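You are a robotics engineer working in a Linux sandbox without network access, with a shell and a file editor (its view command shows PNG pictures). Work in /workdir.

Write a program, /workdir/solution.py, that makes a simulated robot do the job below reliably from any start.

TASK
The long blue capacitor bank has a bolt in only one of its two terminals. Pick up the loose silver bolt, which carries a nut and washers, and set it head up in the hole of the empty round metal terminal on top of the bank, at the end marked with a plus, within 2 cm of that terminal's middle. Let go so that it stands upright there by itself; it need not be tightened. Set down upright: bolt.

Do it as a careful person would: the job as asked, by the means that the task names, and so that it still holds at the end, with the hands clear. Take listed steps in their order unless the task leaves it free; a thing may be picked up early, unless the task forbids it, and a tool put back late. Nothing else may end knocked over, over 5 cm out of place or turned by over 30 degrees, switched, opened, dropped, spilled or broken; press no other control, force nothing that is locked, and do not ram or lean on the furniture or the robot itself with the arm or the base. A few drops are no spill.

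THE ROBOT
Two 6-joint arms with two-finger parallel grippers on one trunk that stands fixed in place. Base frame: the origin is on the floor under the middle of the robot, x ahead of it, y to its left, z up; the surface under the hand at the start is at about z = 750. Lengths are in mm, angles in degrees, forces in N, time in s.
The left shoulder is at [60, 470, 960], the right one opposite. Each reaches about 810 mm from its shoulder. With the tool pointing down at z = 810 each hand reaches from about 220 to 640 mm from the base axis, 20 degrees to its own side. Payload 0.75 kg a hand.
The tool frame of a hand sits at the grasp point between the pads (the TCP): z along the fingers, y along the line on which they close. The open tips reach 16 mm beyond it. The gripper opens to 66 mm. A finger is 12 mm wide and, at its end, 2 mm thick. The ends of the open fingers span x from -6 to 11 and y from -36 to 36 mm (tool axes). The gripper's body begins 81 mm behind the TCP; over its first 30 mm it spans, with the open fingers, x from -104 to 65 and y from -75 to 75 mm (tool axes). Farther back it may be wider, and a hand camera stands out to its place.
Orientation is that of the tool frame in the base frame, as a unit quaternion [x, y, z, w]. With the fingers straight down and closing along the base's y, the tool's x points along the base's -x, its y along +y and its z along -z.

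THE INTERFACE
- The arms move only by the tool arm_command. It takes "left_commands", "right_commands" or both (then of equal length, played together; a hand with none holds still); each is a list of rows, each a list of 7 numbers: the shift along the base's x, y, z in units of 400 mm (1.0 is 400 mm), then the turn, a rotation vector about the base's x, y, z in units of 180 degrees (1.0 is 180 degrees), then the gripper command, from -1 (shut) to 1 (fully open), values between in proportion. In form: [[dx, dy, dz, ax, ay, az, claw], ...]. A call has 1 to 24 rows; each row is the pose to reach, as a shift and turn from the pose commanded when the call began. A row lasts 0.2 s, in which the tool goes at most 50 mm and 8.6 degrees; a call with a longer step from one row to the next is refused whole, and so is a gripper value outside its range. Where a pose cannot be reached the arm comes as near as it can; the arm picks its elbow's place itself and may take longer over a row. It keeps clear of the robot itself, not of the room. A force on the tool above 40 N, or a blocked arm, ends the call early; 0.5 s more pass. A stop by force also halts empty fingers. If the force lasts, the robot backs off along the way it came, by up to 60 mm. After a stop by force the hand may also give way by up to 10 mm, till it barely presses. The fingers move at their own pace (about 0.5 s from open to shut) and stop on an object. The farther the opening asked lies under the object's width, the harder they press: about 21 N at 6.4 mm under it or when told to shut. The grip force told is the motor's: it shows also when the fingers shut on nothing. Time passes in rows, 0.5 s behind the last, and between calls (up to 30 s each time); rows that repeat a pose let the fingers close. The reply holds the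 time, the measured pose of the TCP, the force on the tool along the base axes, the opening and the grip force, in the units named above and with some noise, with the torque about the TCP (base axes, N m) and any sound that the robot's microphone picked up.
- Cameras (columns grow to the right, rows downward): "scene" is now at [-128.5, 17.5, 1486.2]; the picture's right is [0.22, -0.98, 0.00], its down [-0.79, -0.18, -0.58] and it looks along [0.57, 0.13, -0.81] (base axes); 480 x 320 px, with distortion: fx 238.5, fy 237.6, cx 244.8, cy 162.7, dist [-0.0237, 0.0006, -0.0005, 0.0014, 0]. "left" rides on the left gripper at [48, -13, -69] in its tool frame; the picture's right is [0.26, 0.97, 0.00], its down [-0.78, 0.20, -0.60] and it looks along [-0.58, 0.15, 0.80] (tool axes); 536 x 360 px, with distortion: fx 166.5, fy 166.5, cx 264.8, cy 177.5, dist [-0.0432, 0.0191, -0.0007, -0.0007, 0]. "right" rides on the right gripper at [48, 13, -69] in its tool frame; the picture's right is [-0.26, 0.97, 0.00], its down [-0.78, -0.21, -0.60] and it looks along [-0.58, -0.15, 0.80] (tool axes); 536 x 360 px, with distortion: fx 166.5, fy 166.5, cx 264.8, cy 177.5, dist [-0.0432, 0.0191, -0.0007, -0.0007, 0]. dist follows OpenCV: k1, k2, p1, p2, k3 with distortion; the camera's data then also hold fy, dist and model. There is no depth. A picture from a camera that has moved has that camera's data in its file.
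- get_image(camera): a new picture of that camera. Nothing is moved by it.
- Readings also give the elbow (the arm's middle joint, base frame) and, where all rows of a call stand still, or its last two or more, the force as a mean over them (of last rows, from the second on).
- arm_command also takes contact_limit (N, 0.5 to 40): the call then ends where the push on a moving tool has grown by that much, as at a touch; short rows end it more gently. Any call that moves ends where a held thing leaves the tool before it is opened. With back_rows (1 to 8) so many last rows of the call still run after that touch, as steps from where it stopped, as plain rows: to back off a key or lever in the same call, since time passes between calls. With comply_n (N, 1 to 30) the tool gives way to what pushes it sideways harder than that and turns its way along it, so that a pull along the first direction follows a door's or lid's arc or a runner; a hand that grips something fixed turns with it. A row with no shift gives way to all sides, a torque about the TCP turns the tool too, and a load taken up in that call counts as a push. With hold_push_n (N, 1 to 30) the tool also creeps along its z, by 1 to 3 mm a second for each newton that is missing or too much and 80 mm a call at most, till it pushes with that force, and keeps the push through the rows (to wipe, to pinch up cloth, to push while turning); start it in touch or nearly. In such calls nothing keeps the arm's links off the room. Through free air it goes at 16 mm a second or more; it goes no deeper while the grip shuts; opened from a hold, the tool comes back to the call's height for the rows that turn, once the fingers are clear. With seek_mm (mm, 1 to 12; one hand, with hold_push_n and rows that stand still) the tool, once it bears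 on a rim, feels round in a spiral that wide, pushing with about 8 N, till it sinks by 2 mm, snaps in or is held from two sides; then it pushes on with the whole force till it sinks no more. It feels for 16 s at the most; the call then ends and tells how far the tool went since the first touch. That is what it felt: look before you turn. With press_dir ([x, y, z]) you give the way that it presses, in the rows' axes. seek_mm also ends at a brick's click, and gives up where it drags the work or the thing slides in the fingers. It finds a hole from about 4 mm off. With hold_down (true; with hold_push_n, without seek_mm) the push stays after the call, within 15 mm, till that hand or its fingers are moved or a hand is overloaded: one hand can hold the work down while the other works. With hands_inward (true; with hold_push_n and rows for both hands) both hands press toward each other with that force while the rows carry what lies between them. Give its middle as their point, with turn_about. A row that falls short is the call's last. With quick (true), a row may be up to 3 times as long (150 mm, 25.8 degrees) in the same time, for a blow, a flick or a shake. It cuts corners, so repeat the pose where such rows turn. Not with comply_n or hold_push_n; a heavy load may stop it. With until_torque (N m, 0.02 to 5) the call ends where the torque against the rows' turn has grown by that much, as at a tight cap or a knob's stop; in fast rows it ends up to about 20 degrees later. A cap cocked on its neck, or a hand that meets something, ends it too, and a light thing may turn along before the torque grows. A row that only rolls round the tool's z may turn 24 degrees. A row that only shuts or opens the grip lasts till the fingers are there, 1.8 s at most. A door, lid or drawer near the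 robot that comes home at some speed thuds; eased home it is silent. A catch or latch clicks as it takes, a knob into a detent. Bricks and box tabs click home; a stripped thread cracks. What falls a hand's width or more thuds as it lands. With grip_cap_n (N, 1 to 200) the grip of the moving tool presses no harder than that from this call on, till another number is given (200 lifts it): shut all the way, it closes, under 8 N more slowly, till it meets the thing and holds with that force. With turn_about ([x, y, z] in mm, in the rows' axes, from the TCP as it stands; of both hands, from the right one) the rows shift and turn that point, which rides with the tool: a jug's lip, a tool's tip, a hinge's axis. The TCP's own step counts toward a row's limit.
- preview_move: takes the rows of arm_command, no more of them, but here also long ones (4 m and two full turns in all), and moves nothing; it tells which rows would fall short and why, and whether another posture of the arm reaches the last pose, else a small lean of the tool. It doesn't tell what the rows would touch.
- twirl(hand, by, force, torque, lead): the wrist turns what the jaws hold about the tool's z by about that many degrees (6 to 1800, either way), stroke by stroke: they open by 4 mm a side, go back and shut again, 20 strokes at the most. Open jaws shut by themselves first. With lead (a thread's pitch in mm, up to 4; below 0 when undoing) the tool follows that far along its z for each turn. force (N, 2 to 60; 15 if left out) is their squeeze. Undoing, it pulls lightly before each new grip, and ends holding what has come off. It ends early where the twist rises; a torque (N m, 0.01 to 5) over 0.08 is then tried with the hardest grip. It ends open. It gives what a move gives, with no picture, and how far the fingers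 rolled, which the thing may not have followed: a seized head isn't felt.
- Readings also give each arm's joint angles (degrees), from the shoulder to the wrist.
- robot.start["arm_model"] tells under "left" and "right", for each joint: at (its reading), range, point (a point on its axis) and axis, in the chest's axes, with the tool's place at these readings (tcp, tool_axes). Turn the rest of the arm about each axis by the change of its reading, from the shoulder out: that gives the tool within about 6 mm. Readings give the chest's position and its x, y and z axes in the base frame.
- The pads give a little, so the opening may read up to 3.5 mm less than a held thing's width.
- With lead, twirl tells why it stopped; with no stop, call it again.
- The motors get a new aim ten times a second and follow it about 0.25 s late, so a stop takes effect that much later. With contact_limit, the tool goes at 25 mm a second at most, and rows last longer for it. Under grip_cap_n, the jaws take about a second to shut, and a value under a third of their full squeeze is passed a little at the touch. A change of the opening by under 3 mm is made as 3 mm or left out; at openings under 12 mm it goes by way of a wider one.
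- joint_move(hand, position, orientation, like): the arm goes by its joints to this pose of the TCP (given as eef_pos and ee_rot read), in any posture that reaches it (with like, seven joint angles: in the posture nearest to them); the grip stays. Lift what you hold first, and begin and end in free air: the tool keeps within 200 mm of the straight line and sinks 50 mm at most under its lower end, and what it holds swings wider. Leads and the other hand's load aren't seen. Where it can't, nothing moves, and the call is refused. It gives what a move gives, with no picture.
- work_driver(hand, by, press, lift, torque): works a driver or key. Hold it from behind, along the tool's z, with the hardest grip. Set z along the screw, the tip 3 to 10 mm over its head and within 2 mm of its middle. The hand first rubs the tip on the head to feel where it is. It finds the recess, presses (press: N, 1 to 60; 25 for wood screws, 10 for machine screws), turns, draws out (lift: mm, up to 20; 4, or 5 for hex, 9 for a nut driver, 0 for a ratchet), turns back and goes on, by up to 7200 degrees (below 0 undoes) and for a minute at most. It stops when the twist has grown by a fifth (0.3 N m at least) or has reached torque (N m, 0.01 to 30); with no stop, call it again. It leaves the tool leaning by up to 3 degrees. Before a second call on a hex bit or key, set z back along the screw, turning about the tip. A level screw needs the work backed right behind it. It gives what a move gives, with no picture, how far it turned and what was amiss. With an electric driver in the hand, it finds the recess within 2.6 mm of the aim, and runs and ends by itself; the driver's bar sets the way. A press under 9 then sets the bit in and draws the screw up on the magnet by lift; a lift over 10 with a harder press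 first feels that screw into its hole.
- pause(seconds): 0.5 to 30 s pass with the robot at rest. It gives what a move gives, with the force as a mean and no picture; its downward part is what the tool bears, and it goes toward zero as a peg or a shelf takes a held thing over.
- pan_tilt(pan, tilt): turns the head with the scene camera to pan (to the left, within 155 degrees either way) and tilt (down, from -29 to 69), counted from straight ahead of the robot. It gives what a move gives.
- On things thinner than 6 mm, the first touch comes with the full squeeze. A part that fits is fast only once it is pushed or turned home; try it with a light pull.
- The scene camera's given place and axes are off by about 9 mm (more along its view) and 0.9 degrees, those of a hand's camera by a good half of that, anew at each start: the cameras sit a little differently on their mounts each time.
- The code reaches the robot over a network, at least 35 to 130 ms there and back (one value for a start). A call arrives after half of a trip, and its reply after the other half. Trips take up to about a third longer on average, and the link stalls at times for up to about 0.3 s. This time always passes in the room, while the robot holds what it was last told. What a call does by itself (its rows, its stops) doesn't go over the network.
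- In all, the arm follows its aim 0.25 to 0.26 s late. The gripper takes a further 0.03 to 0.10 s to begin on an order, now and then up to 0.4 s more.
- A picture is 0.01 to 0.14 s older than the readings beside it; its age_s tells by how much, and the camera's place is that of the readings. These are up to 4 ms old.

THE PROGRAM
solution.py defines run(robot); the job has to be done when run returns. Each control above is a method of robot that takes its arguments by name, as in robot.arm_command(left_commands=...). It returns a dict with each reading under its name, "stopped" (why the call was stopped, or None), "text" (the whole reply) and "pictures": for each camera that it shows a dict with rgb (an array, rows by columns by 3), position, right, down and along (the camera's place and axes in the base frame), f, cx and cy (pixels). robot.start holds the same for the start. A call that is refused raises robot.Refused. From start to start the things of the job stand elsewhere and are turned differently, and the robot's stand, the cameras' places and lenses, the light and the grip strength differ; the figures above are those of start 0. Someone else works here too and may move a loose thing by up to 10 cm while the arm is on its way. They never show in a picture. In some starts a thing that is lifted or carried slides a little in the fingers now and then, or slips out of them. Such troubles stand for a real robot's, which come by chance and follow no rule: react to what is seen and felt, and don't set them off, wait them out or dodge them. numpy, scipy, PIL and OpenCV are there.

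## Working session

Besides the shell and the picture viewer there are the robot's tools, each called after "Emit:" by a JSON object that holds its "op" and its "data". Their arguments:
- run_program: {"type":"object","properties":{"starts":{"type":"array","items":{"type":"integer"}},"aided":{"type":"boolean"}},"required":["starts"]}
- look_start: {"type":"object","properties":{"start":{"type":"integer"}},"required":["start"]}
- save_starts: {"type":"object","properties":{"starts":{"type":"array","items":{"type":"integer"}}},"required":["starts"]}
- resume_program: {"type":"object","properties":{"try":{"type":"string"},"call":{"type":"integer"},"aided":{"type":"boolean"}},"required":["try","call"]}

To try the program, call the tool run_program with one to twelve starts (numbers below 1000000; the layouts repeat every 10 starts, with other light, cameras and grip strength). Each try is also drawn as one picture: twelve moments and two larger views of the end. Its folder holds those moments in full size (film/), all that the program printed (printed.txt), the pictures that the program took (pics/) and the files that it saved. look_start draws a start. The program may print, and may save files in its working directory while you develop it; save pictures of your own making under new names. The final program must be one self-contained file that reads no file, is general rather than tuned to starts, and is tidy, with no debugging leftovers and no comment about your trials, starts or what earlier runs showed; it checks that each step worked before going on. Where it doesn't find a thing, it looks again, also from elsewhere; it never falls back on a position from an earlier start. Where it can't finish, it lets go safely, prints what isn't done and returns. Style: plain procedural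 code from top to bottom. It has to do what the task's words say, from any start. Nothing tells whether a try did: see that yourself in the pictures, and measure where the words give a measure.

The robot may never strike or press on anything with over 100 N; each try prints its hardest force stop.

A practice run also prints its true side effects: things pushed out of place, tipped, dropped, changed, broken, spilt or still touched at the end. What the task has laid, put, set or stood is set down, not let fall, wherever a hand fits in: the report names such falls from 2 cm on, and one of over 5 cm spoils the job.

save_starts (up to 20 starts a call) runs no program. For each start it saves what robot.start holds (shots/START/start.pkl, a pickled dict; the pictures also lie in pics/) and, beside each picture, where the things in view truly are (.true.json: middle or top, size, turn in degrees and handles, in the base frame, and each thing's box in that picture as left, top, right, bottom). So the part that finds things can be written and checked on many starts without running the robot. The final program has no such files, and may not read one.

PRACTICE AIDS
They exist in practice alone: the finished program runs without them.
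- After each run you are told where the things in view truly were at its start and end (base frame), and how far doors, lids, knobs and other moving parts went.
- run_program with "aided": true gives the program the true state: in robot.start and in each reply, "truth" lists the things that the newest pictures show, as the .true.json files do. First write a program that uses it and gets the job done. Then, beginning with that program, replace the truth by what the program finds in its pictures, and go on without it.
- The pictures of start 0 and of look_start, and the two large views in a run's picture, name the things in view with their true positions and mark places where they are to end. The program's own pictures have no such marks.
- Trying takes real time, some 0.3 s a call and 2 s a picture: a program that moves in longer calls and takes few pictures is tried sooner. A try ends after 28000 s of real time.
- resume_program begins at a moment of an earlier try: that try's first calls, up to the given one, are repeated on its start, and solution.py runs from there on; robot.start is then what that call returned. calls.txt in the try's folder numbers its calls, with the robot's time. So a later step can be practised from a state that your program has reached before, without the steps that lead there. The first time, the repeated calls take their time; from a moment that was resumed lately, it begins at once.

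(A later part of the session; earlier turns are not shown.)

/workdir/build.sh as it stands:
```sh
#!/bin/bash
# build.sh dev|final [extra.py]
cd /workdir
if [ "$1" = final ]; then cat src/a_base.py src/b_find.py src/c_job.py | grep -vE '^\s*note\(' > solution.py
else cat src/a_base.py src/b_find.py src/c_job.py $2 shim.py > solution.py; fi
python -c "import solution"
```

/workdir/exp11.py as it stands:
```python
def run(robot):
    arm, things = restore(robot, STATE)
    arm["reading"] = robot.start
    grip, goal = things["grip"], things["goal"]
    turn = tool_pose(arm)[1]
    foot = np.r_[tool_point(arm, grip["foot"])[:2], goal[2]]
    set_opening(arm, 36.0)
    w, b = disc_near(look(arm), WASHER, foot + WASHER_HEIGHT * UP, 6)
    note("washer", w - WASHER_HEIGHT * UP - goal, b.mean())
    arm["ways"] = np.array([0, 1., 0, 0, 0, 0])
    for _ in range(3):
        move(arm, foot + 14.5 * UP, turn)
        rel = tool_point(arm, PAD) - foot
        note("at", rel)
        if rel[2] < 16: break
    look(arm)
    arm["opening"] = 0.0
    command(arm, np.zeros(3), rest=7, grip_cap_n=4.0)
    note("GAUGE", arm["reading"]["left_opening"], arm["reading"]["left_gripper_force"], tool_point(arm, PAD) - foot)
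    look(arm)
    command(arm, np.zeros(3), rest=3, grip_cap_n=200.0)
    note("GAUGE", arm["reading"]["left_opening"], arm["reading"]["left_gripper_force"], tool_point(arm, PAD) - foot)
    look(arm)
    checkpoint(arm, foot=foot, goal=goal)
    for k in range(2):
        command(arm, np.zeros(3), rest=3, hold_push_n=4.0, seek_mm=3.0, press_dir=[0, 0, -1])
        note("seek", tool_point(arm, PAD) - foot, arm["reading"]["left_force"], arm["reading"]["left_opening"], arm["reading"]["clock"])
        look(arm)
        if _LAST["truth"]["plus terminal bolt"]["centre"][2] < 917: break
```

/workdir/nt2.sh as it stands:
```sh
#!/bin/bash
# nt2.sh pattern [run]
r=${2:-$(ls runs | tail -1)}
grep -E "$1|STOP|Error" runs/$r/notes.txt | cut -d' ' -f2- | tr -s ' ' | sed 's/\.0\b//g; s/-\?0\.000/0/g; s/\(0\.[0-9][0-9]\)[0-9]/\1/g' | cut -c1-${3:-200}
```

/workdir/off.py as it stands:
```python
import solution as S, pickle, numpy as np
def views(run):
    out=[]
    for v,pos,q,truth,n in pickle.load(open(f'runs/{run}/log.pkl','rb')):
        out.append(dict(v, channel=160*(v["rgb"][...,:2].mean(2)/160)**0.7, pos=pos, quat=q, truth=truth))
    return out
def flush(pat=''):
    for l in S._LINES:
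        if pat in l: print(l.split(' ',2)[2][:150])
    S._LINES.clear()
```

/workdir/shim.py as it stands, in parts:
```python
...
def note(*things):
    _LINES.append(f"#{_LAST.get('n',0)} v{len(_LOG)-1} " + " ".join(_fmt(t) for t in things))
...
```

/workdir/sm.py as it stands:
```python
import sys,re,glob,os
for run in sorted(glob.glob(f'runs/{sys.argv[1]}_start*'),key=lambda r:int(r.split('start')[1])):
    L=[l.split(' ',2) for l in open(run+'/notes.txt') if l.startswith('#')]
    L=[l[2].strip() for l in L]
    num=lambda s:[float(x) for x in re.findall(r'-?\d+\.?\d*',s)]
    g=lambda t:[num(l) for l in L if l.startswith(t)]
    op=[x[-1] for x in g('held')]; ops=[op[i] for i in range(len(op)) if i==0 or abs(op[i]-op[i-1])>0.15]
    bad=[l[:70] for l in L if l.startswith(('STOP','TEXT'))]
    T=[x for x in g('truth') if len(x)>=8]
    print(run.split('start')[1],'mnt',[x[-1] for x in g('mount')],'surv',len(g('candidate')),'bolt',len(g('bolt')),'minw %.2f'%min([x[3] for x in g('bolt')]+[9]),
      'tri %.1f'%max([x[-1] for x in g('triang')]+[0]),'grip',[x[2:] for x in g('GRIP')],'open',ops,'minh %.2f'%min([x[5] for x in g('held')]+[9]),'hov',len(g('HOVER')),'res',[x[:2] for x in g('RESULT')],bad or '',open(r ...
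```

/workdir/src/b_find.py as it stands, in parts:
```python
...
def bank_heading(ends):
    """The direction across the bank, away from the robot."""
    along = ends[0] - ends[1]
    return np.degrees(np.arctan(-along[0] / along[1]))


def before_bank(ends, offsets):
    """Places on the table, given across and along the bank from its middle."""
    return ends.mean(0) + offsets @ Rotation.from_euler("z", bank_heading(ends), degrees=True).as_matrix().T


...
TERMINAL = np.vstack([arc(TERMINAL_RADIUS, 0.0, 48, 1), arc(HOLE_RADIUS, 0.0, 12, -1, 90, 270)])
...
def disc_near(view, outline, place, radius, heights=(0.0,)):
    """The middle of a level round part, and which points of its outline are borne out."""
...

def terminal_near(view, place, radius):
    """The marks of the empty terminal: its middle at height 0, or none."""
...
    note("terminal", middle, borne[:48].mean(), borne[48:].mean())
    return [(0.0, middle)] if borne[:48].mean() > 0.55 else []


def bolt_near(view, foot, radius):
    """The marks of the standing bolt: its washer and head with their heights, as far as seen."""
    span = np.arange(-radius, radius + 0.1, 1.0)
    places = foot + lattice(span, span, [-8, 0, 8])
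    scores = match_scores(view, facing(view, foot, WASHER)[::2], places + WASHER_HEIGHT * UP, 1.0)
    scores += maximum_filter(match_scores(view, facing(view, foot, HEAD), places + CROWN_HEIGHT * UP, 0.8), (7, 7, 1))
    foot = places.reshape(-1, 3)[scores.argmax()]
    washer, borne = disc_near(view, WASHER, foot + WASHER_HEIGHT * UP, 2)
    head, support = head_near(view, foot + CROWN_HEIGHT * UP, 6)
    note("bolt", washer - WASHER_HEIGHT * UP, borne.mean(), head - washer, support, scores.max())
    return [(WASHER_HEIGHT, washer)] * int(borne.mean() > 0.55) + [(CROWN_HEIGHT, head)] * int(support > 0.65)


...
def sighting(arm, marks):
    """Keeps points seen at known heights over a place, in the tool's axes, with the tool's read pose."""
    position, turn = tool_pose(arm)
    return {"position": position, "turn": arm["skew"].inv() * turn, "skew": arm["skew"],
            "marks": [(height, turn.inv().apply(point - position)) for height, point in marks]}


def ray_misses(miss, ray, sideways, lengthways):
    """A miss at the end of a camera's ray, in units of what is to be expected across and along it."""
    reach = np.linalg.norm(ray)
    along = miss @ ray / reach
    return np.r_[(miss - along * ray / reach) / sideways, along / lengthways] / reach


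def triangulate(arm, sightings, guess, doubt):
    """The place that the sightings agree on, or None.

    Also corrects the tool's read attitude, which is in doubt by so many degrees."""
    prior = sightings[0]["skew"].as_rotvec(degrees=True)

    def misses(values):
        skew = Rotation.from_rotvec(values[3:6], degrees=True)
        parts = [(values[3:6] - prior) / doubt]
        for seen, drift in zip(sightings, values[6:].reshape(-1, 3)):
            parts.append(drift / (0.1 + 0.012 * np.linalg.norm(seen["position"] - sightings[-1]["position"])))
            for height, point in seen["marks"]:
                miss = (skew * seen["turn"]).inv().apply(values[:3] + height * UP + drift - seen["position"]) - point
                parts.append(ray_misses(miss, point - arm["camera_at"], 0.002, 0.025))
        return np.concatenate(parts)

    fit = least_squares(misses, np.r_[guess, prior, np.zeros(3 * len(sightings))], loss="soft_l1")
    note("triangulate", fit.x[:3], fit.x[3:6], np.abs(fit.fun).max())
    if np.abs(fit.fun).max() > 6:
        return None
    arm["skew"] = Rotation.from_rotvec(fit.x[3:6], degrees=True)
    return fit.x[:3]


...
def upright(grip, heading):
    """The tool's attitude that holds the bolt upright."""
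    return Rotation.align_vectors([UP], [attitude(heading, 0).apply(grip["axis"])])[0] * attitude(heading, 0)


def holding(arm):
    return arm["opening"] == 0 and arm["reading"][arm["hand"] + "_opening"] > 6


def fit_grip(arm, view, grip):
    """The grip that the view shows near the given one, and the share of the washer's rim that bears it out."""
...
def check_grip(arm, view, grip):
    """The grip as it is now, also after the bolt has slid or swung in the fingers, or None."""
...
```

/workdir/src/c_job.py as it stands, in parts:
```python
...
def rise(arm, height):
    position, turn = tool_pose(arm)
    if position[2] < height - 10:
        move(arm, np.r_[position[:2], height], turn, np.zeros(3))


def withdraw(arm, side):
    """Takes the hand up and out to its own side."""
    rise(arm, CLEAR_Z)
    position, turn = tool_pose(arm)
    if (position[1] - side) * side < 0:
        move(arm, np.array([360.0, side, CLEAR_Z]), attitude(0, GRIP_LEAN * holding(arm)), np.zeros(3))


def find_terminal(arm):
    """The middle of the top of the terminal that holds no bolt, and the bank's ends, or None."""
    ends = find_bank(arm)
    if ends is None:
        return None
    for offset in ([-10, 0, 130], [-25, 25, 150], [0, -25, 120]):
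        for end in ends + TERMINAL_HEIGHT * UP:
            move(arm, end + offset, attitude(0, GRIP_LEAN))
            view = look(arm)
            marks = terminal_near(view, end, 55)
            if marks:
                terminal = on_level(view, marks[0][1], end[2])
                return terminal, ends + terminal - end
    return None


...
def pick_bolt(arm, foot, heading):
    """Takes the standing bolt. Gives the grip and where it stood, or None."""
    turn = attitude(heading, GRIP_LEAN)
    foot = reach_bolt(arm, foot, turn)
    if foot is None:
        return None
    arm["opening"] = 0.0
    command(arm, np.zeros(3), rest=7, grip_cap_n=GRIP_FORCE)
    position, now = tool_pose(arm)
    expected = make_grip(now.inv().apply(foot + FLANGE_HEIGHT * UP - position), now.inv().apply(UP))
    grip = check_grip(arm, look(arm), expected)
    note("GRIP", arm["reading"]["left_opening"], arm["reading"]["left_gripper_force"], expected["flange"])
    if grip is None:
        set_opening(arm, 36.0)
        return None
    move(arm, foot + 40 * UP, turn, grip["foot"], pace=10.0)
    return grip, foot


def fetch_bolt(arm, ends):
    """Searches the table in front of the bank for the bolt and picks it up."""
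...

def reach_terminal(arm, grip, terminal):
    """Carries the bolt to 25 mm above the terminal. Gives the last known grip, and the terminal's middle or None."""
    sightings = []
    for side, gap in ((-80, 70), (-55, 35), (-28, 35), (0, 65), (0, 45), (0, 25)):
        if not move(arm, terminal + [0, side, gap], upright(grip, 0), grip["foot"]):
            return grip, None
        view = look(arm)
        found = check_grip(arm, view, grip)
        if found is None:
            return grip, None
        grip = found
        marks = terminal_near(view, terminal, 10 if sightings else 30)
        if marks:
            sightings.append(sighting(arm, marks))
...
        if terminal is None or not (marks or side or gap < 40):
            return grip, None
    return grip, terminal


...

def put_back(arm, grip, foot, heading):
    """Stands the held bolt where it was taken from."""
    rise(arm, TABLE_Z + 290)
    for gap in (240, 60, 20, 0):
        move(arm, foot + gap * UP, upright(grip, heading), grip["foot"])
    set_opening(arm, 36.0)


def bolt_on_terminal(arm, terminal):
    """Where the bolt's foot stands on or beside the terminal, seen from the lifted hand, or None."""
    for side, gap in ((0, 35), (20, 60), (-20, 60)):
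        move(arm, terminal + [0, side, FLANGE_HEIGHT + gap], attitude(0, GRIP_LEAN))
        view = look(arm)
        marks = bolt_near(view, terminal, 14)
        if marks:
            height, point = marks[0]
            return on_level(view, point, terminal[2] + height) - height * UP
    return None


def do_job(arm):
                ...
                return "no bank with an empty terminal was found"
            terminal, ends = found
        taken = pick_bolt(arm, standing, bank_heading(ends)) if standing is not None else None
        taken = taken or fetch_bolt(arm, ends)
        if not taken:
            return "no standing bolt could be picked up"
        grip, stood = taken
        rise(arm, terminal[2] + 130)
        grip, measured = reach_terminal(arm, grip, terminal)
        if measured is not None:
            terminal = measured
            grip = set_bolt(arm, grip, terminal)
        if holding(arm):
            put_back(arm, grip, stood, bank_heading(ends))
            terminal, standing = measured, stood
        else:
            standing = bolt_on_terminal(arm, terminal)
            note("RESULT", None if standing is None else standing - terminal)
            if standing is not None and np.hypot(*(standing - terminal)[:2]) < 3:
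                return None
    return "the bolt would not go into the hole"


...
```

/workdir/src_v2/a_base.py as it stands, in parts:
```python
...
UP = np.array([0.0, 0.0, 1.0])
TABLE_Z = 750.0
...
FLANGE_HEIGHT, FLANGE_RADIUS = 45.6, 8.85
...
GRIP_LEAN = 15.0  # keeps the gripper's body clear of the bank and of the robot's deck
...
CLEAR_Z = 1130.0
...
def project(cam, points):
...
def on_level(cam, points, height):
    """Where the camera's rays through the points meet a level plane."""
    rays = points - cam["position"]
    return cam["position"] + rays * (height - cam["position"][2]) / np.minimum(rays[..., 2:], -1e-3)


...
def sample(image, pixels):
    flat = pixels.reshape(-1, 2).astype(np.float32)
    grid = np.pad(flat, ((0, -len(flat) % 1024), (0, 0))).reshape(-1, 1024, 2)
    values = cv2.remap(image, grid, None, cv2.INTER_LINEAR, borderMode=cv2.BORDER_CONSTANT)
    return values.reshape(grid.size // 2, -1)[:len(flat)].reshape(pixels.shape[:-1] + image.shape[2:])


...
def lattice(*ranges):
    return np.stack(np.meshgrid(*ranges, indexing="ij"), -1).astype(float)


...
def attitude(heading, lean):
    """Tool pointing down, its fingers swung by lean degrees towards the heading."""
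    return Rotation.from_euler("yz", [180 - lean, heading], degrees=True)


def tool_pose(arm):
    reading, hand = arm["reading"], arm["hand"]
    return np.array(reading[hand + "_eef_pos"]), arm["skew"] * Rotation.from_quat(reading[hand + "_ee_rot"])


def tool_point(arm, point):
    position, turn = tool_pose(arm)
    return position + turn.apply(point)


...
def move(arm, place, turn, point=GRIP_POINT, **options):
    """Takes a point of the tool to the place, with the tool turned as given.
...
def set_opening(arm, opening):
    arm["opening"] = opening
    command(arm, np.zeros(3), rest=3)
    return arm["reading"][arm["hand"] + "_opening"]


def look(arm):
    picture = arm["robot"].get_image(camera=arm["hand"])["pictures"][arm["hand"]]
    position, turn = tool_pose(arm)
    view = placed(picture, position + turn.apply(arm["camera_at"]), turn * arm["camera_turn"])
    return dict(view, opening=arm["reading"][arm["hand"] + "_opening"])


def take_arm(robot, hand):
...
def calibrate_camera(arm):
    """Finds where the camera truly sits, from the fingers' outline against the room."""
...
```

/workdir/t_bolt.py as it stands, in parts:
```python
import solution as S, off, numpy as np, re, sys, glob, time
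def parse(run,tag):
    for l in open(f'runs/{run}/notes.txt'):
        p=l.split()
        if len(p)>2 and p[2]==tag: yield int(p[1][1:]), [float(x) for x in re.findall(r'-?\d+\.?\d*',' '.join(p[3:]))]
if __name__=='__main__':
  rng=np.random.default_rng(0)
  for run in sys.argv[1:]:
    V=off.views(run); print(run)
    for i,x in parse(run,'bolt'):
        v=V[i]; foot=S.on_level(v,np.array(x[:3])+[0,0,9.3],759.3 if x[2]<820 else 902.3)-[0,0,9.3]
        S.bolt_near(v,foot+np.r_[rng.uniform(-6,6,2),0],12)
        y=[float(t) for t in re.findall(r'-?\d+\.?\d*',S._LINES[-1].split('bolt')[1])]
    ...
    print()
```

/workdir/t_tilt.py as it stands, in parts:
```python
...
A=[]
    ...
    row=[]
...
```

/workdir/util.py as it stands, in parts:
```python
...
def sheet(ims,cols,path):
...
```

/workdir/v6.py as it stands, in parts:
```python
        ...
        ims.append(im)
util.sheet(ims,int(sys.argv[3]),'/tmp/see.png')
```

```bash
cd /workdir && rm -rf src_v3 && cp -r src src_v3 && python - <<'E'
b=open('src/b_find.py').read()
old=b[b.index('def triangulate'):b.index('    fit = least_squares(misses, np.r_[guess')]
new='''def triangulate(arm, sightings, guess, doubt):
    """The place that the sightings agree on, or None.

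    Also corrects the tool's read attitude, which is in doubt by so many degrees. The play in the
    joints lets the read position drift a little from each sighting to the next."""
    prior = sightings[0]["skew"].as_rotvec(degrees=True)

    def misses(values):
        skew = Rotation.from_rotvec(values[3:6], degrees=True)
        drifts = np.r_[values[6:], 0, 0, 0].reshape(-1, 3)
        parts = [(values[3:6] - prior) / doubt, np.diff(drifts, axis=0).ravel() / 0.4]
        for seen, drift in zip(sightings, drifts):
            for height, point in seen["marks"]:
                miss = (skew * seen["turn"]).inv().apply(values[:3] + height * UP + drift - seen["position"]) - point
                parts.append(ray_misses(miss, point - arm["camera_at"], 0.002, 0.025))
        return np.concatenate(parts)

'''
b=b.replace(old,new).replace('np.zeros(3 * len(sightings))]','np.zeros(3 * len(sightings) - 3)]').replace('np.abs(fit.fun).max() > 6','np.abs(fit.fun).max() > 10')
old=b[b.index('def terminal_near'):b.index('def bolt_near')]
new='''def terminal_near(view, place, radius, share):
    """The middle of the empty terminal, if that share of its rim and hole is borne out, or None."""
    middle, borne = disc_near(view, TERMINAL, place, radius, (-8, 0, 8))
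    note("terminal", middle, borne[:48].mean(), borne[48:].mean())
    return middle if borne.mean() > share else None


'''
b=b.replace(old,new)
open('src/b_find.py','w').write(b)

c=open('src/c_job.py').read()
c=c.replace('''            marks = terminal_near(view, end, 55)
            if marks:
                terminal = on_level(view, marks[0][1], end[2])
''','''            middle = terminal_near(view, end, 55, 0.82)
            if middle is not None:
                terminal = on_level(view, middle, end[2])
''')
old=c[c.index('    grip = check_grip(arm, look(arm), expected)'):c.index('    move(arm, foot + 40 * UP')]
new='''    grip, support = fit_grip(arm, look(arm), expected)
    note("GRIP", arm["reading"]["left_opening"], arm["reading"]["left_gripper_force"], expected["flange"])
    if not holding(arm) or support < 0.3:
        set_opening(arm, 36.0)
        return None
'''
c=c.replace(old,new)
old=c[c.index('def reach_terminal'):c.index('def put_back')]
new='''def reach_terminal(arm, grip, terminal, sightings, path):
    """Carries the bolt along a path beside and above the terminal, measuring both on the way.

    Gives the last known grip, and the terminal's middle or None."""
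    for side, gap in path:
        if not move(arm, terminal + [0, side, gap], upright(grip, 0), grip["foot"]) or not holding(arm):
            return grip, None
        view = look(arm)
        found = check_grip(arm, view, grip)
        grip = found or grip
        middle = terminal_near(view, terminal, 10 if sightings else 30, 0.45)
        if middle is not None:
            sightings.append(sighting(arm, [(0.0, middle)]))
            terminal = triangulate(arm, sightings, terminal, 1.2)
        if terminal is None or (side == 0 and len(sightings) < 2):
            return grip, None
    return grip, terminal if found else None


def set_bolt(arm, grip, terminal):
    """Lines the bolt up just above the hole and lets it slide in.

    A bolt that meets the thread while its head is pinched is thrown aside; a free one centres itself.
    Gives the last known grip, and the terminal's middle or None."""
    sightings, path = [], ((-80, 70), (-55, 35), (-28, 35), (0, 65), (0, 45), (0, 25))
    for allowed in np.linspace(1.0, 2.0, 9):
        grip, terminal = reach_terminal(arm, grip, terminal, sightings, path)
        if terminal is None or not move(arm, terminal + 7 * UP, upright(grip, 0), grip["foot"], rest=6):
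            break
        found = check_grip(arm, look(arm), grip)
        grip, path = found or grip, path[-2:]
        miss = tool_point(arm, grip["foot"]) - terminal
        slant = np.hypot(*tool_pose(arm)[1].apply(grip["axis"])[:2])
        note("HOVER", miss, slant)
        if found and np.hypot(*miss[:2]) < allowed and 3.5 < miss[2] < 10 and slant < 0.05:
            set_opening(arm, 36.0)
            break
    return grip, terminal


'''
c=c.replace(old,new)
c=c.replace('''    for side, gap in ((0, 35), (20, 60), (-20, 60)):
        move(arm, terminal + [0, side, FLANGE_HEIGHT + gap], attitude(0, GRIP_LEAN))
''','''    turn = tool_pose(arm)[1]
    for side, gap in ((0, 30), (0, 60), (-30, 60)):
        move(arm, terminal + [0, side, FLANGE_HEIGHT + gap], turn)
''')
c=c.replace('''        grip, measured = reach_terminal(arm, grip, terminal)
        if measured is not None:
            terminal = measured
            grip = set_bolt(arm, grip, terminal)
        if holding(arm):
            put_back(arm, grip, stood, bank_heading(ends))
            terminal, standing = measured, stood
        else:
''','''        grip, terminal = set_bolt(arm, grip, terminal)
        standing = None
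        if holding(arm):
            put_back(arm, grip, stood, bank_heading(ends))
        elif terminal is not None:
''')
open('src/c_job.py','w').write(c)
E
./build.sh dev; sed -n '/^def do_job/,/^def run/p' src/c_job.py
```

```text
def do_job(arm):
    """Gives None when the bolt stands in the terminal, or else what went wrong."""
    if not calibrate_camera(arm):
        return "the hand camera could not be set up"
    terminal = standing = None
    for _ in range(5):
        if terminal is None:
            found = find_terminal(arm)
            if found is None:
                return "no bank with an empty terminal was found"
            terminal, ends = found
        taken = pick_bolt(arm, standing, bank_heading(ends)) if standing is not None else None
        taken = taken or fetch_bolt(arm, ends)
        if not taken:
            return "no standing bolt could be picked up"
        grip, stood = taken
        rise(arm, terminal[2] + 130)
        grip, terminal = set_bolt(arm, grip, terminal)
        standing = None
        if holding(arm):
            put_back(arm, grip, stood, bank_heading(ends))
        elif terminal is not None:
            standing = bolt_on_terminal(arm, terminal)
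            note("RESULT", None if standing is None else standing - terminal)
            if standing is not None and np.hypot(*(standing - terminal)[:2]) < 3:
                return None
    return "the bolt would not go into the hole"


def run(robot):
```

Emit:
{"op": "run_program", "data": {"starts": [32,33,30,37], "aided": true}}

```text
start 32: the program ran to its end; ended at 70 s after 53 calls; force stops 0; side effects: none; picture: runs/048_start32/film.png
truly, at the start (base frame, mm): plus terminal bolt middle [302.0, 42.0, 776.0], turned -154.0 degrees; supercapacitor bank middle [385.0, 49.0, 821.0], turned -82.0 degrees; minus terminal bolt middle [409.0, -117.0, 919.0], turned -82.0 degrees; minus terminal nut middle [409.0, -117.0, 900.0], turned to 90.0 degrees (shut 0.0, open 12470.0); minus spring washer middle [409.0, -117.0, 896.0], slid to 0.3 (shut 0.0, open 44.0); minus terminal washer middle [409.0, -117.0, 894.0], slid to -0.0 (shut 0.0, open 43.0); fan rotor middle [296.0, 428.0, 858.0], turned to -0.0 degrees (shut 0.0, open 360.0); plus terminal nut middle [302.0, 42.0, 765.0], turned to 90.0 degrees (shut 0.0, open 7862.0); plus terminal washer middle [302.0, 42.0, 758.0], slid to -0.2 (shut 0.0, open 27.0); hand fan middle [296.0, 428.0, 831.0], turned 51.0 degrees; pliers handle middle [317.0, -197.0, 756.0], turned to 5.0 degrees (shut 0.0, open 34.0); pliers middle [338.0, -199.0, 756.0], turned 81.0 degrees; fan button middle [310.0, 417.0, 792.0], slid to -0.0 (shut 0.0, open 2.0); red tape marker middle [405.0, 369.0, 776.0], turned -91.0 degrees; adapter plus wire middle [419.0, 392.0, 779.0]; adapter plus wire middle [402.0, 322.0, 759.0]
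truly, at the end (base frame, mm): plus terminal bolt middle [363.0, 206.0, 919.0], turned -163.0 degrees; supercapacitor bank middle [385.0, 49.0, 821.0], turned -82.0 degrees; plus terminal nut middle [363.0, 206.0, 908.0], turned to 90.0 degrees (shut 0.0, open 7862.0); plus spring washer middle [363.0, 206.0, 904.0], slid to 0.3 (shut 0.0, open 28.0); plus terminal washer middle [363.0, 206.0, 901.0], slid to -0.2 (shut 0.0, open 27.0); fan rotor middle [296.0, 428.0, 858.0], turned to -0.0 degrees (shut 0.0, open 360.0); hand fan middle [296.0, 428.0, 831.0], turned 51.0 degrees; fan button middle [310.0, 417.0, 792.0], slid to -0.0 (shut 0.0, open 2.0); red tape marker middle [405.0, 369.0, 776.0], turned -91.0 degrees; adapter plus wire middle [419.0, 392.0, 779.0]; minus terminal bolt middle [409.0, -117.0, 919.0], turned -82.0 degrees; adapter plus wire middle [402.0, 322.0, 759.0]; power adapter middle [536.0, 322.0, 791.0], turned -115.0 degrees; power strip middle [477.0, 374.0, 766.0], turned -115.0 degrees; minus terminal nut middle [409.0, -117.0, 900.0], turned to 90.0 degrees (shut 0.0, open 12470.0); minus terminal washer middle [409.0, -117.0, 894.0], slid to -0.0 (shut 0.0, open 43.0)
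truly, parts that move: minus terminal nut turns from 0 (shut) to 12470 (open) degrees: 90 at the start, 90 to 90 on the way, 90 at the end; minus spring washer slides from 0 (shut) to 44 (open) mm: 0.3 at the start, 0.3 to 0.3 on the way, 0.3 at the end; minus terminal washer slides from 0 (shut) to 43 (open) mm: -0 at the start, -0 to -0 on the way, -0 at the end; fan rotor turns from 0 (shut) to 360 (open) degrees: -0 at the start, -0 to -0 on the way, -0 at the end; plus terminal nut turns from 0 (shut) to 7862 (open) degrees: 90 at the start, 90 to 90 on the way, 90 at the end; plus terminal washer slides from 0 (shut) to 27 (open) mm: -0.2 at the start, -0.2 to -0.2 on the way, -0.2 at the end; pliers handle turns from 0 (shut) to 34 (open) degrees: 5 at the start, 5 to 5 on the way, 5 at the end; fan button slides from 0 (shut) to 2 (open) mm: -0 at the start, -0 to -0 on the way, -0 at the end
The bolt stands in the plus terminal.

start 33: the program ran to its end; ended at 64 s after 51 calls; force stops 0; side effects: none; picture: runs/048_start33/film.png
truly, at the start (base frame, mm): plus terminal bolt middle [304.0, 30.0, 776.0], turned 174.0 degrees; supercapacitor bank middle [385.0, 99.0, 821.0], turned -82.0 degrees; spanner middle [320.0, -450.0, 754.0], turned -82.0 degrees; load resistor middle [430.0, -380.0, 757.0], turned -78.0 degrees; marker pen middle [420.0, -590.0, 759.0], turned 7.0 degrees; glass fuse middle [520.0, -485.0, 753.0], turned -65.0 degrees; test lamp middle [550.0, -400.0, 771.0], turned -98.0 degrees; ceramic fuse middle [560.0, -497.0, 753.0], turned -105.0 degrees; pen middle [400.0, -660.0, 755.0], turned -6.0 degrees; hand fan middle [296.0, 478.0, 831.0], turned 51.0 degrees; round battery middle [650.0, -490.0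, 757.0], turned -82.0 degrees; black alligator clip lever middle [402.0, -210.0, 756.0], turned to -0.0 degrees (shut 0.0, open 38.0); black alligator clip middle [409.0, -207.0, 756.0], turned 138.0 degrees; nine-volt battery middle [682.0, -415.0, 774.0], turned -105.0 degrees; nine-volt battery middle [670.0, -365.0, 774.0], turned -80.0 degrees; round battery middle [685.0, -490.0, 757.0], turned -102.0 degrees
truly, at the end (base frame, mm): plus terminal bolt middle [363.0, 256.0, 919.0], turned 168.0 degrees; supercapacitor bank middle [385.0, 99.0, 821.0], turned -82.0 degrees; plus terminal nut middle [363.0, 256.0, 908.0], turned to 90.0 degrees (shut 0.0, open 7862.0); plus spring washer middle [363.0, 256.0, 904.0], slid to 0.3 (shut 0.0, open 28.0); plus terminal washer middle [363.0, 256.0, 901.0], slid to -0.2 (shut 0.0, open 27.0); fan rotor middle [296.0, 478.0, 858.0], turned to -0.0 degrees (shut 0.0, open 360.0); hand fan middle [296.0, 478.0, 831.0], turned 51.0 degrees; red tape marker middle [405.0, 419.0, 776.0], turned -91.0 degrees; fan button middle [310.0, 467.0, 792.0], slid to -0.0 (shut 0.0, open 2.0); adapter plus wire middle [419.0, 442.0, 779.0]; adapter plus wire middle [402.0, 372.0, 759.0]; power adapter middle [536.0, 372.0, 791.0], turned -115.0 degrees; spanner middle [320.0, -450.0, 754.0], turned -82.0 degrees; load resistor middle [430.0, -380.0, 757.0], turned -78.0 degrees; power strip middle [477.0, 424.0, 766.0], turned -115.0 degrees; marker pen middle [420.0, -590.0, 759.0], turned 7.0 degrees
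truly, parts that move: black alligator clip lever turns from 0 (shut) to 38 (open) degrees: -0 at the start, -0 to -0 on the way, -0 at the end; minus terminal nut turns from 0 (shut) to 12470 (open) degrees: 90 at the start, 90 to 90 on the way, 90 at the end; minus terminal washer slides from 0 (shut) to 43 (open) mm: -0 at the start, -0 to -0 on the way, -0 at the end; red alligator clip lever turns from 0 (shut) to 38 (open) degrees: -0 at the start, -0 to -0 on the way, -0 at the end; plus terminal washer slides from 0 (shut) to 27 (open) mm: -0.2 at the start, -0.2 to -0.2 on the way, -0.2 at the end; multimeter range dial turns from 0 (shut) to 180 (open) degrees: 54 at the start, 54 to 54 on the way, 54 at the end; red probe-end clip lever turns from 0 (shut) to 38 (open) degrees: 3.4 at the start, 3.4 to 3.4 on the way, 3.4 at the end; black probe-end clip lever turns from 0 (shut) to 38 (open) degrees: 3.1 at the start, 3.1 to 3.1 on the way, 3.1 at the end
The bolt stands in the plus terminal.

start 30: the program ran to its end; ended at 77 s after 58 calls; force stops 0; side effects: none; picture: runs/048_start30/film.png
truly, at the start (base frame, mm): supercapacitor bank middle [335.0, 49.0, 821.0], turned -82.0 degrees; fan rotor middle [246.0, 428.0, 858.0], turned to -0.0 degrees (shut 0.0, open 360.0); hand fan middle [246.0, 428.0, 831.0], turned 51.0 degrees; load resistor middle [380.0, -430.0, 757.0], turned -78.0 degrees; adapter plus wire middle [369.0, 392.0, 779.0]; test lamp middle [500.0, -450.0, 771.0], turned -98.0 degrees; red tape marker middle [355.0, 369.0, 776.0], turned -91.0 degrees; glass fuse middle [470.0, -535.0, 753.0], turned -65.0 degrees; spanner middle [270.0, -500.0, 754.0], turned -82.0 degrees; ceramic fuse middle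 [510.0, -547.0, 753.0], turned -105.0 degrees; adapter plus wire middle [352.0, 322.0, 759.0]; power strip middle [427.0, 374.0, 766.0], turned -115.0 degrees; power adapter middle [486.0, 322.0, 791.0], turned -115.0 degrees; fan stand middle [246.0, 428.0, 763.0], turned 51.0 degrees; marker pen middle [370.0, -640.0, 759.0], turned 7.0 degrees; taped splice middle [374.0, 273.0, 755.0], turned -90.0 degrees
truly, at the end (base frame, mm): plus terminal bolt middle [313.0, 206.0, 919.0], turned -134.0 degrees; supercapacitor bank middle [335.0, 49.0, 821.0], turned -82.0 degrees; plus terminal nut middle [313.0, 206.0, 908.0], turned to 90.0 degrees (shut 0.0, open 7862.0); plus spring washer middle [313.0, 206.0, 904.0], slid to 0.3 (shut 0.0, open 28.0); plus terminal washer middle [313.0, 206.0, 901.0], slid to -0.2 (shut 0.0, open 27.0); fan rotor middle [246.0, 428.0, 858.0], turned to -0.0 degrees (shut 0.0, open 360.0); hand fan middle [246.0, 428.0, 831.0], turned 51.0 degrees; red tape marker middle [355.0, 369.0, 776.0], turned -91.0 degrees; adapter plus wire middle [369.0, 392.0, 779.0]; power adapter middle [486.0, 322.0, 791.0], turned -115.0 degrees; fan button middle [260.0, 417.0, 792.0], slid to -0.0 (shut 0.0, open 2.0); adapter plus wire middle [352.0, 322.0, 759.0]; power strip middle [427.0, 374.0, 766.0], turned -115.0 degrees; taped splice middle [374.0, 273.0, 755.0], turned -90.0 degrees; load resistor middle [380.0, -430.0, 757.0], turned -78.0 degrees; test lamp middle [500.0, -450.0, 771.0], turned -98.0 degrees
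truly, parts that move: fan rotor turns from 0 (shut) to 360 (open) degrees: -0 at the start, -0 to -0 on the way, -0 at the end; red alligator clip lever turns from 0 (shut) to 38 (open) degrees: -0 at the start, -0 to -0 on the way, -0 at the end; minus terminal washer slides from 0 (shut) to 43 (open) mm: -0 at the start, -0 to -0 on the way, -0 at the end; plus terminal washer slides from 0 (shut) to 27 (open) mm: -0.2 at the start, -0.2 to -0.2 on the way, -0.2 at the end; fan button slides from 0 (shut) to 2 (open) mm: -0 at the start, -0 to -0 on the way, -0 at the end; pliers handle turns from 0 (shut) to 34 (open) degrees: 5 at the start, 5 to 5 on the way, 5 at the end; minus terminal nut turns from 0 (shut) to 12470 (open) degrees: 90 at the start, 90 to 90 on the way, 90 at the end; plus terminal nut turns from 0 (shut) to 7862 (open) degrees: 90 at the start, 90 to 90 on the way, 90 at the end
The bolt stands in the plus terminal.

start 37: the program ran to its end; ended at 73 s after 53 calls; force stops 0; side effects: none; picture: runs/048_start37/film.png
truly, at the start (base frame, mm): plus terminal bolt middle [236.0, 2.0, 776.0], turned -88.0 degrees; supercapacitor bank middle [335.0, 49.0, 821.0], turned -82.0 degrees; minus terminal bolt middle [359.0, -117.0, 919.0], turned -82.0 degrees; minus terminal nut middle [359.0, -117.0, 900.0], turned to 90.0 degrees (shut 0.0, open 12470.0); minus terminal washer middle [359.0, -117.0, 894.0], slid to -0.0 (shut 0.0, open 43.0); plus terminal washer middle [236.0, 2.0, 758.0], slid to -0.2 (shut 0.0, open 27.0); power adapter middle [486.0, 322.0, 791.0], turned -115.0 degrees; red-flagged bare wire end middle [391.0, 422.0, 779.0], turned -90.0 degrees; adapter plus wire middle [369.0, 392.0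, 779.0]; red tape marker middle [355.0, 368.0, 776.0], turned -91.0 degrees; hand fan middle [246.0, 428.0, 831.0], turned 51.0 degrees; power strip middle [427.0, 374.0, 766.0], turned -115.0 degrees; pliers handle middle [267.0, -197.0, 756.0], turned to 5.0 degrees (shut 0.0, open 34.0); adapter plus wire middle [352.0, 322.0, 759.0]; pliers middle [288.0, -199.0, 756.0], turned 81.0 degrees; red banana plug middle [504.0, -49.0, 783.0], turned -97.0 degrees
truly, at the end (base frame, mm): plus terminal bolt middle [313.0, 206.0, 919.0], turned -96.0 degrees; supercapacitor bank middle [335.0, 49.0, 821.0], turned -82.0 degrees; plus terminal nut middle [313.0, 206.0, 908.0], turned to 90.0 degrees (shut 0.0, open 7862.0); plus spring washer middle [313.0, 206.0, 904.0], slid to 0.3 (shut 0.0, open 28.0); plus terminal washer middle [313.0, 206.0, 901.0], slid to -0.2 (shut 0.0, open 27.0); fan rotor middle [246.0, 428.0, 858.0], turned to -0.0 degrees (shut 0.0, open 360.0); hand fan middle [246.0, 428.0, 831.0], turned 51.0 degrees; power adapter middle [486.0, 322.0, 791.0], turned -115.0 degrees; adapter plus wire middle [369.0, 392.0, 779.0]; red tape marker middle [355.0, 368.0, 776.0], turned -91.0 degrees; fan button middle [260.0, 416.0, 792.0], slid to -0.0 (shut 0.0, open 2.0); minus terminal bolt middle [359.0, -117.0, 919.0], turned -82.0 degrees; adapter plus wire middle [352.0, 322.0, 759.0]; power strip middle [427.0, 374.0, 766.0], turned -115.0 degrees; minus terminal nut middle [359.0, -117.0, 900.0], turned to 90.0 degrees (shut 0.0, open 12470.0); taped splice middle [374.0, 272.0, 755.0], turned -90.0 degrees
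truly, parts that move: minus terminal nut turns from 0 (shut) to 12470 (open) degrees: 90 at the start, 90 to 90 on the way, 90 at the end; minus terminal washer slides from 0 (shut) to 43 (open) mm: -0 at the start, -0 to -0 on the way, -0 at the end; plus terminal washer slides from 0 (shut) to 27 (open) mm: -0.2 at the start, -0.2 to -0.2 on the way, -0.2 at the end; pliers handle turns from 0 (shut) to 34 (open) degrees: 5 at the start, 5 to 5 on the way, 5 at the end; red alligator clip lever turns from 0 (shut) to 38 (open) degrees: -0 at the start, -0 to -0 on the way, -0 at the end; black alligator clip lever turns from 0 (shut) to 38 (open) degrees: -0 at the start, -0 to -0 on the way, -0 at the end; fan rotor turns from 0 (shut) to 360 (open) degrees: -0 at the start, -0 to -0 on the way, -0 at the end; plus terminal nut turns from 0 (shut) to 7862 (open) degrees: 90 at the start, 90 to 90 on the way, 90 at the end
The bolt stands in the plus terminal.
```

```bash
cd /workdir && python sm.py 048; python t_truth.py 048; python t_tilt.py 048 | head -4; for s in 32 33 30 37; do ./nt2.sh "^#[0-9]+ v[0-9]+ terminal" 048_start$s | awk '{printf "%s/%s ", $(NF-1), $NF}'; echo; done
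```

```text
30 mnt [0.993] surv 1 bolt 7 minw 0.82 tri 2.1 grip [[0.967, -0.649, 2.9]] open [14.7] minh 0.77 hov 2 res [[-0.084, -0.178]]  The bolt sta
32 mnt [1.0] surv 1 bolt 7 minw 0.90 tri 4.8 grip [[0.518, -1.3, 1.1]] open [13.9] minh 0.58 hov 1 res [[0.588, 0.42]]  The bolt sta
33 mnt [0.986] surv 1 bolt 7 minw 0.82 tri 3.4 grip [[0.079, 1.1, 2.4]] open [14.0, 13.7] minh 0.62 hov 1 res [[0.794, 0.488]]  The bolt sta
37 mnt [1.0] surv 1 bolt 7 minw 0.90 tri 1.0 grip [[0.755, -1.5, 1.9]] open [13.9] minh 0.77 hov 1 res [[-0.011, 0.03]]  The bolt sta
30 est(0.2 0.9 7.7) true(-1.2 0.5 8) tilt(-0.03 0.02)
32 est(0.4 0.4 5.9) true(0.5 0.5 5) tilt(-0.02 -0.02)
33 est(0.3 -0.0 7.2) true(0.3 0.3 7) tilt(-0.05 -0.01)
37 est(0.2 -0.0 6.8) true(0.5 -0.3 7) tilt(-0.02 0.01)
30  -0,  0  -1,  0  -2, -0  -1,  1  -2,  1  -2,  2  -2,  2  -2,  2 | skew pick [-3.1, -0.131, 3.6] end [-2.1, -0.591, 3.9] open 14.7
32   0, -0   0,  1  -1,  1   0, -2  -0,  0  -1, -1  -2, -2  -2, -2 | skew pick [-1.1, 2.8, 0.984] end [-2.6, 2.3, -0.215] open 13.8
33  -5, -1   1,  1  -2,  1  -3,  1  -2,  1  -3, -0  -5, -1  -5, -2 | skew pick [2.8, 2.6, -0.85] end [1.2, 4.4, -1.6] open 13.7
37  -0,  0  -2,  0  -2,  0  -2,  0  -0,  1  -2,  0  -2,  0  -3,  1 | skew pick [-0.892, 1.0, -0.319] end [-0.862, 0.806, -0.794] open 13.9
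1/1 1/1 1/1 1/1 1/1 1/1 0.77/0.83 
1/1 1/0.83 1/1 1/1 1/1 1/1 0.62/0.66 
1/0.91 1/1 1/1 1/1 1/1 1/1 0.79/1 1/1 0.83/1 
1/1 1/1 1/1 1/1 1/1 1/1 0.72/0.16 
```

```bash
cd /workdir && cat > x_moved.py <<'E'
def run(robot):
    withdraw(take_arm(robot, "right"), -400.0)
    arm = take_arm(robot, "left")
    rise(arm, CLEAR_Z)
    calibrate_camera(arm)
    terminal, ends = find_terminal(arm)
    for across, along in ((-95, 170), (-65, 30), (-100, -130), (-52, 60), (-72, -140), (0, 0)):
        taken = fetch_bolt(arm, ends)
        note("PICKED", taken is not None, arm["reading"]["left_force"])
        if not taken or across == 0: break
        grip, stood = taken
        place = before_bank(ends, np.array([across, along, 0.0])); place[2] = stood[2]
        put_back(arm, grip, place, bank_heading(ends))
        note("PUT", across, along, place, arm["reading"]["left_force"])
        look(arm)
    if taken:
        rise(arm, terminal[2] + 130)
        grip, terminal = set_bolt(arm, taken[0], terminal)
        note("RESULT", bolt_on_terminal(arm, terminal) - terminal)
    withdraw(arm, 330.0)
E
./build.sh dev x_moved.py
```

```text
(no output)
```

Emit:
{"op": "run_program", "data": {"starts": [41], "aided": true}}

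```text
start 41: the program ran to its end; ended at 99 s after 71 calls; force stops 0; side effects: plus bolt tipped; plus bolt on the floor; picture: runs/049_start41/film.png
truly, at the start (base frame, mm): plus terminal bolt middle [302.0, -20.0, 776.0], turned -111.0 degrees; supercapacitor bank middle [385.0, 49.0, 821.0], turned -82.0 degrees; minus terminal bolt middle [409.0, -117.0, 919.0], turned -82.0 degrees; minus terminal nut middle [409.0, -117.0, 900.0], turned to 90.0 degrees (shut 0.0, open 12470.0); minus terminal washer middle [409.0, -117.0, 894.0], slid to -0.0 (shut 0.0, open 43.0); plus terminal nut middle [302.0, -20.0, 765.0], turned to 90.0 degrees (shut 0.0, open 7862.0); fan rotor middle [296.0, 428.0, 858.0], turned to -0.0 degrees (shut 0.0, open 360.0); plus terminal washer middle [302.0, -20.0, 758.0], slid to -0.2 (shut 0.0, open 27.0); hand fan middle [296.0, 428.0, 831.0], turned 51.0 degrees; red tape marker middle [405.0, 369.0, 776.0], turned -91.0 degrees; adapter plus wire middle [402.0, 322.0, 759.0]; adapter plus wire middle [419.0, 392.0, 779.0]; pliers handle middle [317.0, -197.0, 756.0], turned to 5.0 degrees (shut 0.0, open 34.0); pliers middle [338.0, -199.0, 756.0], turned 81.0 degrees; power adapter middle [536.0, 322.0, 791.0], turned -115.0 degrees; red-flagged bare wire end middle [441.0, 422.0, 779.0], turned -90.0 degrees
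truly, at the end (base frame, mm): supercapacitor bank middle [385.0, 49.0, 821.0], turned -82.0 degrees; fan rotor middle [296.0, 428.0, 858.0], turned to -0.0 degrees (shut 0.0, open 360.0); hand fan middle [296.0, 428.0, 831.0], turned 51.0 degrees; minus terminal bolt middle [409.0, -117.0, 919.0], turned -82.0 degrees; power adapter middle [536.0, 322.0, 791.0], turned -115.0 degrees; minus terminal nut middle [409.0, -117.0, 900.0], turned to 90.0 degrees (shut 0.0, open 12470.0); power strip middle [477.0, 374.0, 766.0], turned -115.0 degrees; minus spring washer middle [409.0, -117.0, 896.0], slid to 0.3 (shut 0.0, open 44.0); minus terminal washer middle [409.0, -117.0, 894.0], slid to -0.0 (shut 0.0, open 43.0); fan stand middle [296.0, 428.0, 763.0], turned 51.0 degrees; load resistor middle [430.0, -430.0, 757.0], turned -78.0 degrees; adapter cord middle [538.0, 238.0, 771.0]; spanner middle [320.0, -500.0, 754.0], turned -82.0 degrees; red tape flag middle [469.0, 196.0, 752.0], turned -90.0 degrees; black alligator clip lever middle [402.0, -260.0, 756.0], turned to -0.0 degrees (shut 0.0, open 38.0); black alligator clip middle [409.0, -257.0, 756.0], turned 138.0 degrees
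truly, parts that move: minus terminal nut turns from 0 (shut) to 12470 (open) degrees: 90 at the start, 90 to 90 on the way, 90 at the end; minus terminal washer slides from 0 (shut) to 43 (open) mm: -0 at the start, -0 to -0 on the way, -0 at the end; plus terminal nut turns from 0 (shut) to 7862 (open) degrees: 90 at the start, 90 to 90 on the way, 90 at the end; fan rotor turns from 0 (shut) to 360 (open) degrees: -0 at the start, -0 to -0 on the way, -0 at the end; plus terminal washer slides from 0 (shut) to 27 (open) mm: -0.2 at the start, -0.2 to -0.2 on the way, -0.2 at the end; pliers handle turns from 0 (shut) to 34 (open) degrees: 5 at the start, 5 to 5 on the way, 5 at the end; red alligator clip lever turns from 0 (shut) to 38 (open) degrees: -0 at the start, -0 to -0 on the way, -0 at the end; black alligator clip lever turns from 0 (shut) to 38 (open) degrees: -0 at the start, -0 to -0 on the way, -0 at the end
```

```bash
cd /workdir && grep -A1 -E "PICKED|PUT|STOP|RESULT|candidate" runs/049_start41/notes.txt | grep -v "^--" | cut -d' ' -f2- | tr -s ' ' | sed 's/\.0\b//g' | cut -c1-130
```

```text
v3 candidate [[298.4 -17.5 750]] [1]
v3 truth [[302 -20 776] -111 750] [0.000 0.000] [385 49 821]
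v10 PICKED True [-1.4 2 -9.6]
v10 TEXT heard: thud, thud
v10 PUT -95 170 [262.6 204.7 748.9] [0.900 -3.1 6.2]
v10 truth [[397 182 14] -62 2] None [385 49 821]
v12 candidate [] []
v12 truth [[380 201 12] 132 -2] None [385 49 821]
v13 candidate [[302.4 -162.3 750]] [0.850]
v13 truth [[380 201 12] 132 -2] None [385 49 821]
v15 candidate [] []
v15 truth [[380 201 12] 132 -2] None [385 49 821]
v16 candidate [[337.6 -122.5 750]] [0.805]
v16 truth [[380 201 12] 132 -2] None [385 49 821]
v18 candidate [[309.8 -182.5 750]] [0.780]
v18 truth [[380 201 12] 132 -2] None [385 49 821]
v20 candidate [] []
v20 PICKED False [14.6 -22 6.3]
```

```bash
cd /workdir && python - <<'E'
import off, solution as S, numpy as np, cv2, util
V=off.views('049_start41'); v=V[3]
# rectified top view of the table plane: x up the picture, y to the left
xs=np.arange(480,160,-1.0); ys=np.arange(360,-300,-1.0)
P=S.lattice(xs,ys,[750.0])[:,:,0]
im=util.gam(S.sample(v['rgb'],S.project(v,P)),0.7).copy()
for x in range(200,480,50): cv2.putText(im,str(x),(0,480-x),0,0.4,(255,255,0),1)
for y in range(-200,360,100): cv2.putText(im,str(y),(360-y,12),0,0.4,(255,255,0),1)
cv2.circle(im,(360-205,480-263),5,(255,0,0),1)
util.sheet([im],1,'/tmp/see.png')
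E
```

```text
(no output)
```

View /tmp/see.png

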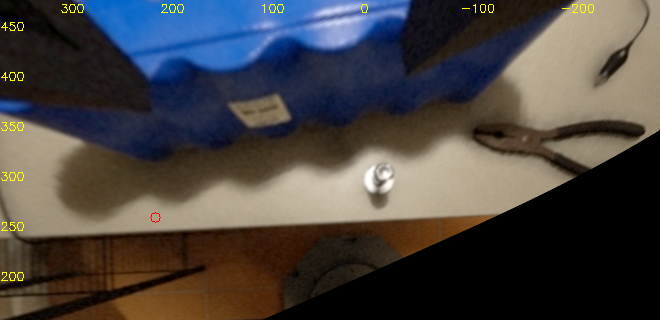

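```bash
cd /workdir && python - <<'E'
c=open('src/c_job.py').read()
old=c[c.index('def put_back'):c.index('def bolt_on_terminal')]
new='''def put_back(arm, grip, foot, heading):
    """Stands the held bolt where it was taken from."""
    rise(arm, TABLE_Z + 290)
    for gap in (240, 60, 35, 15, 1):
        move(arm, foot + gap * UP, upright(grip, heading), grip["foot"])
        grip = check_grip(arm, look(arm), grip) or grip
        note("DOWN", tool_point(arm, grip["foot"]) - foot, arm["reading"]["left_force"])
    set_opening(arm, 36.0)


'''
open('src/c_job.py','w').write(c.replace(old,new))
E
sed -i 's/((-95, 170), /((-85, 170), /' x_moved.py; ./build.sh dev x_moved.py
```

```text
(no output)
```

Emit:
{"op": "run_program", "data": {"starts": [41], "aided": true}}

```text
start 41: the program ran to its end; ended at 295 s after 236 calls; force stops 0; side effects: plus bolt tipped; picture: runs/050_start41/film.png
truly, at the start (base frame, mm): plus terminal bolt middle [302.0, -20.0, 776.0], turned -111.0 degrees; supercapacitor bank middle [385.0, 49.0, 821.0], turned -82.0 degrees; minus terminal bolt middle [409.0, -117.0, 919.0], turned -82.0 degrees; minus terminal nut middle [409.0, -117.0, 900.0], turned to 90.0 degrees (shut 0.0, open 12470.0); minus terminal washer middle [409.0, -117.0, 894.0], slid to -0.0 (shut 0.0, open 43.0); plus terminal nut middle [302.0, -20.0, 765.0], turned to 90.0 degrees (shut 0.0, open 7862.0); fan rotor middle [296.0, 428.0, 858.0], turned to -0.0 degrees (shut 0.0, open 360.0); plus terminal washer middle [302.0, -20.0, 758.0], slid to -0.2 (shut 0.0, open 27.0); hand fan middle [296.0, 428.0, 831.0], turned 51.0 degrees; red tape marker middle [405.0, 369.0, 776.0], turned -91.0 degrees; adapter plus wire middle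 [402.0, 322.0, 759.0]; adapter plus wire middle [419.0, 392.0, 779.0]; pliers handle middle [317.0, -197.0, 756.0], turned to 5.0 degrees (shut 0.0, open 34.0); pliers middle [338.0, -199.0, 756.0], turned 81.0 degrees; power adapter middle [536.0, 322.0, 791.0], turned -115.0 degrees; red-flagged bare wire end middle [441.0, 422.0, 779.0], turned -90.0 degrees
truly, at the end (base frame, mm): plus terminal bolt middle [337.0, -3.0, 761.0], turned -101.0 degrees; supercapacitor bank middle [385.0, 49.0, 821.0], turned -82.0 degrees; fan rotor middle [296.0, 428.0, 858.0], turned to -0.0 degrees (shut 0.0, open 360.0); hand fan middle [296.0, 428.0, 831.0], turned 51.0 degrees; fan button middle [310.0, 417.0, 792.0], slid to -0.0 (shut 0.0, open 2.0); red tape marker middle [405.0, 369.0, 776.0], turned -91.0 degrees; minus terminal bolt middle [409.0, -117.0, 919.0], turned -82.0 degrees; adapter plus wire middle [402.0, 322.0, 759.0]; power adapter middle [536.0, 322.0, 791.0], turned -115.0 degrees; power strip middle [477.0, 374.0, 766.0], turned -115.0 degrees; minus terminal nut middle [409.0, -117.0, 900.0], turned to 90.0 degrees (shut 0.0, open 12470.0); minus terminal washer middle [409.0, -117.0, 894.0], slid to -0.0 (shut 0.0, open 43.0); fan stand middle [296.0, 428.0, 763.0], turned 51.0 degrees; load resistor middle [430.0, -430.0, 757.0], turned -78.0 degrees; adapter cord middle [538.0, 238.0, 771.0]; spanner middle [320.0, -500.0, 754.0], turned -82.0 degrees
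truly, parts that move: minus terminal nut turns from 0 (shut) to 12470 (open) degrees: 90 at the start, 90 to 90 on the way, 90 at the end; minus terminal washer slides from 0 (shut) to 43 (open) mm: -0 at the start, -0 to -0 on the way, -0 at the end; plus terminal nut turns from 0 (shut) to 7862 (open) degrees: 90 at the start, 89.8 to 90 on the way, 89.8 at the end; fan rotor turns from 0 (shut) to 360 (open) degrees: -0 at the start, -0 to -0 on the way, -0 at the end; plus terminal washer slides from 0 (shut) to 27 (open) mm: -0.2 at the start, -0.2 to 0 on the way, 0 at the end; pliers handle turns from 0 (shut) to 34 (open) degrees: 5 at the start, 5 to 5 on the way, 5 at the end; red alligator clip lever turns from 0 (shut) to 38 (open) degrees: -0 at the start, -0 to -0 on the way, -0 at the end; black alligator clip lever turns from 0 (shut) to 38 (open) degrees: -0 at the start, -0 to -0 on the way, -0 at the end
```

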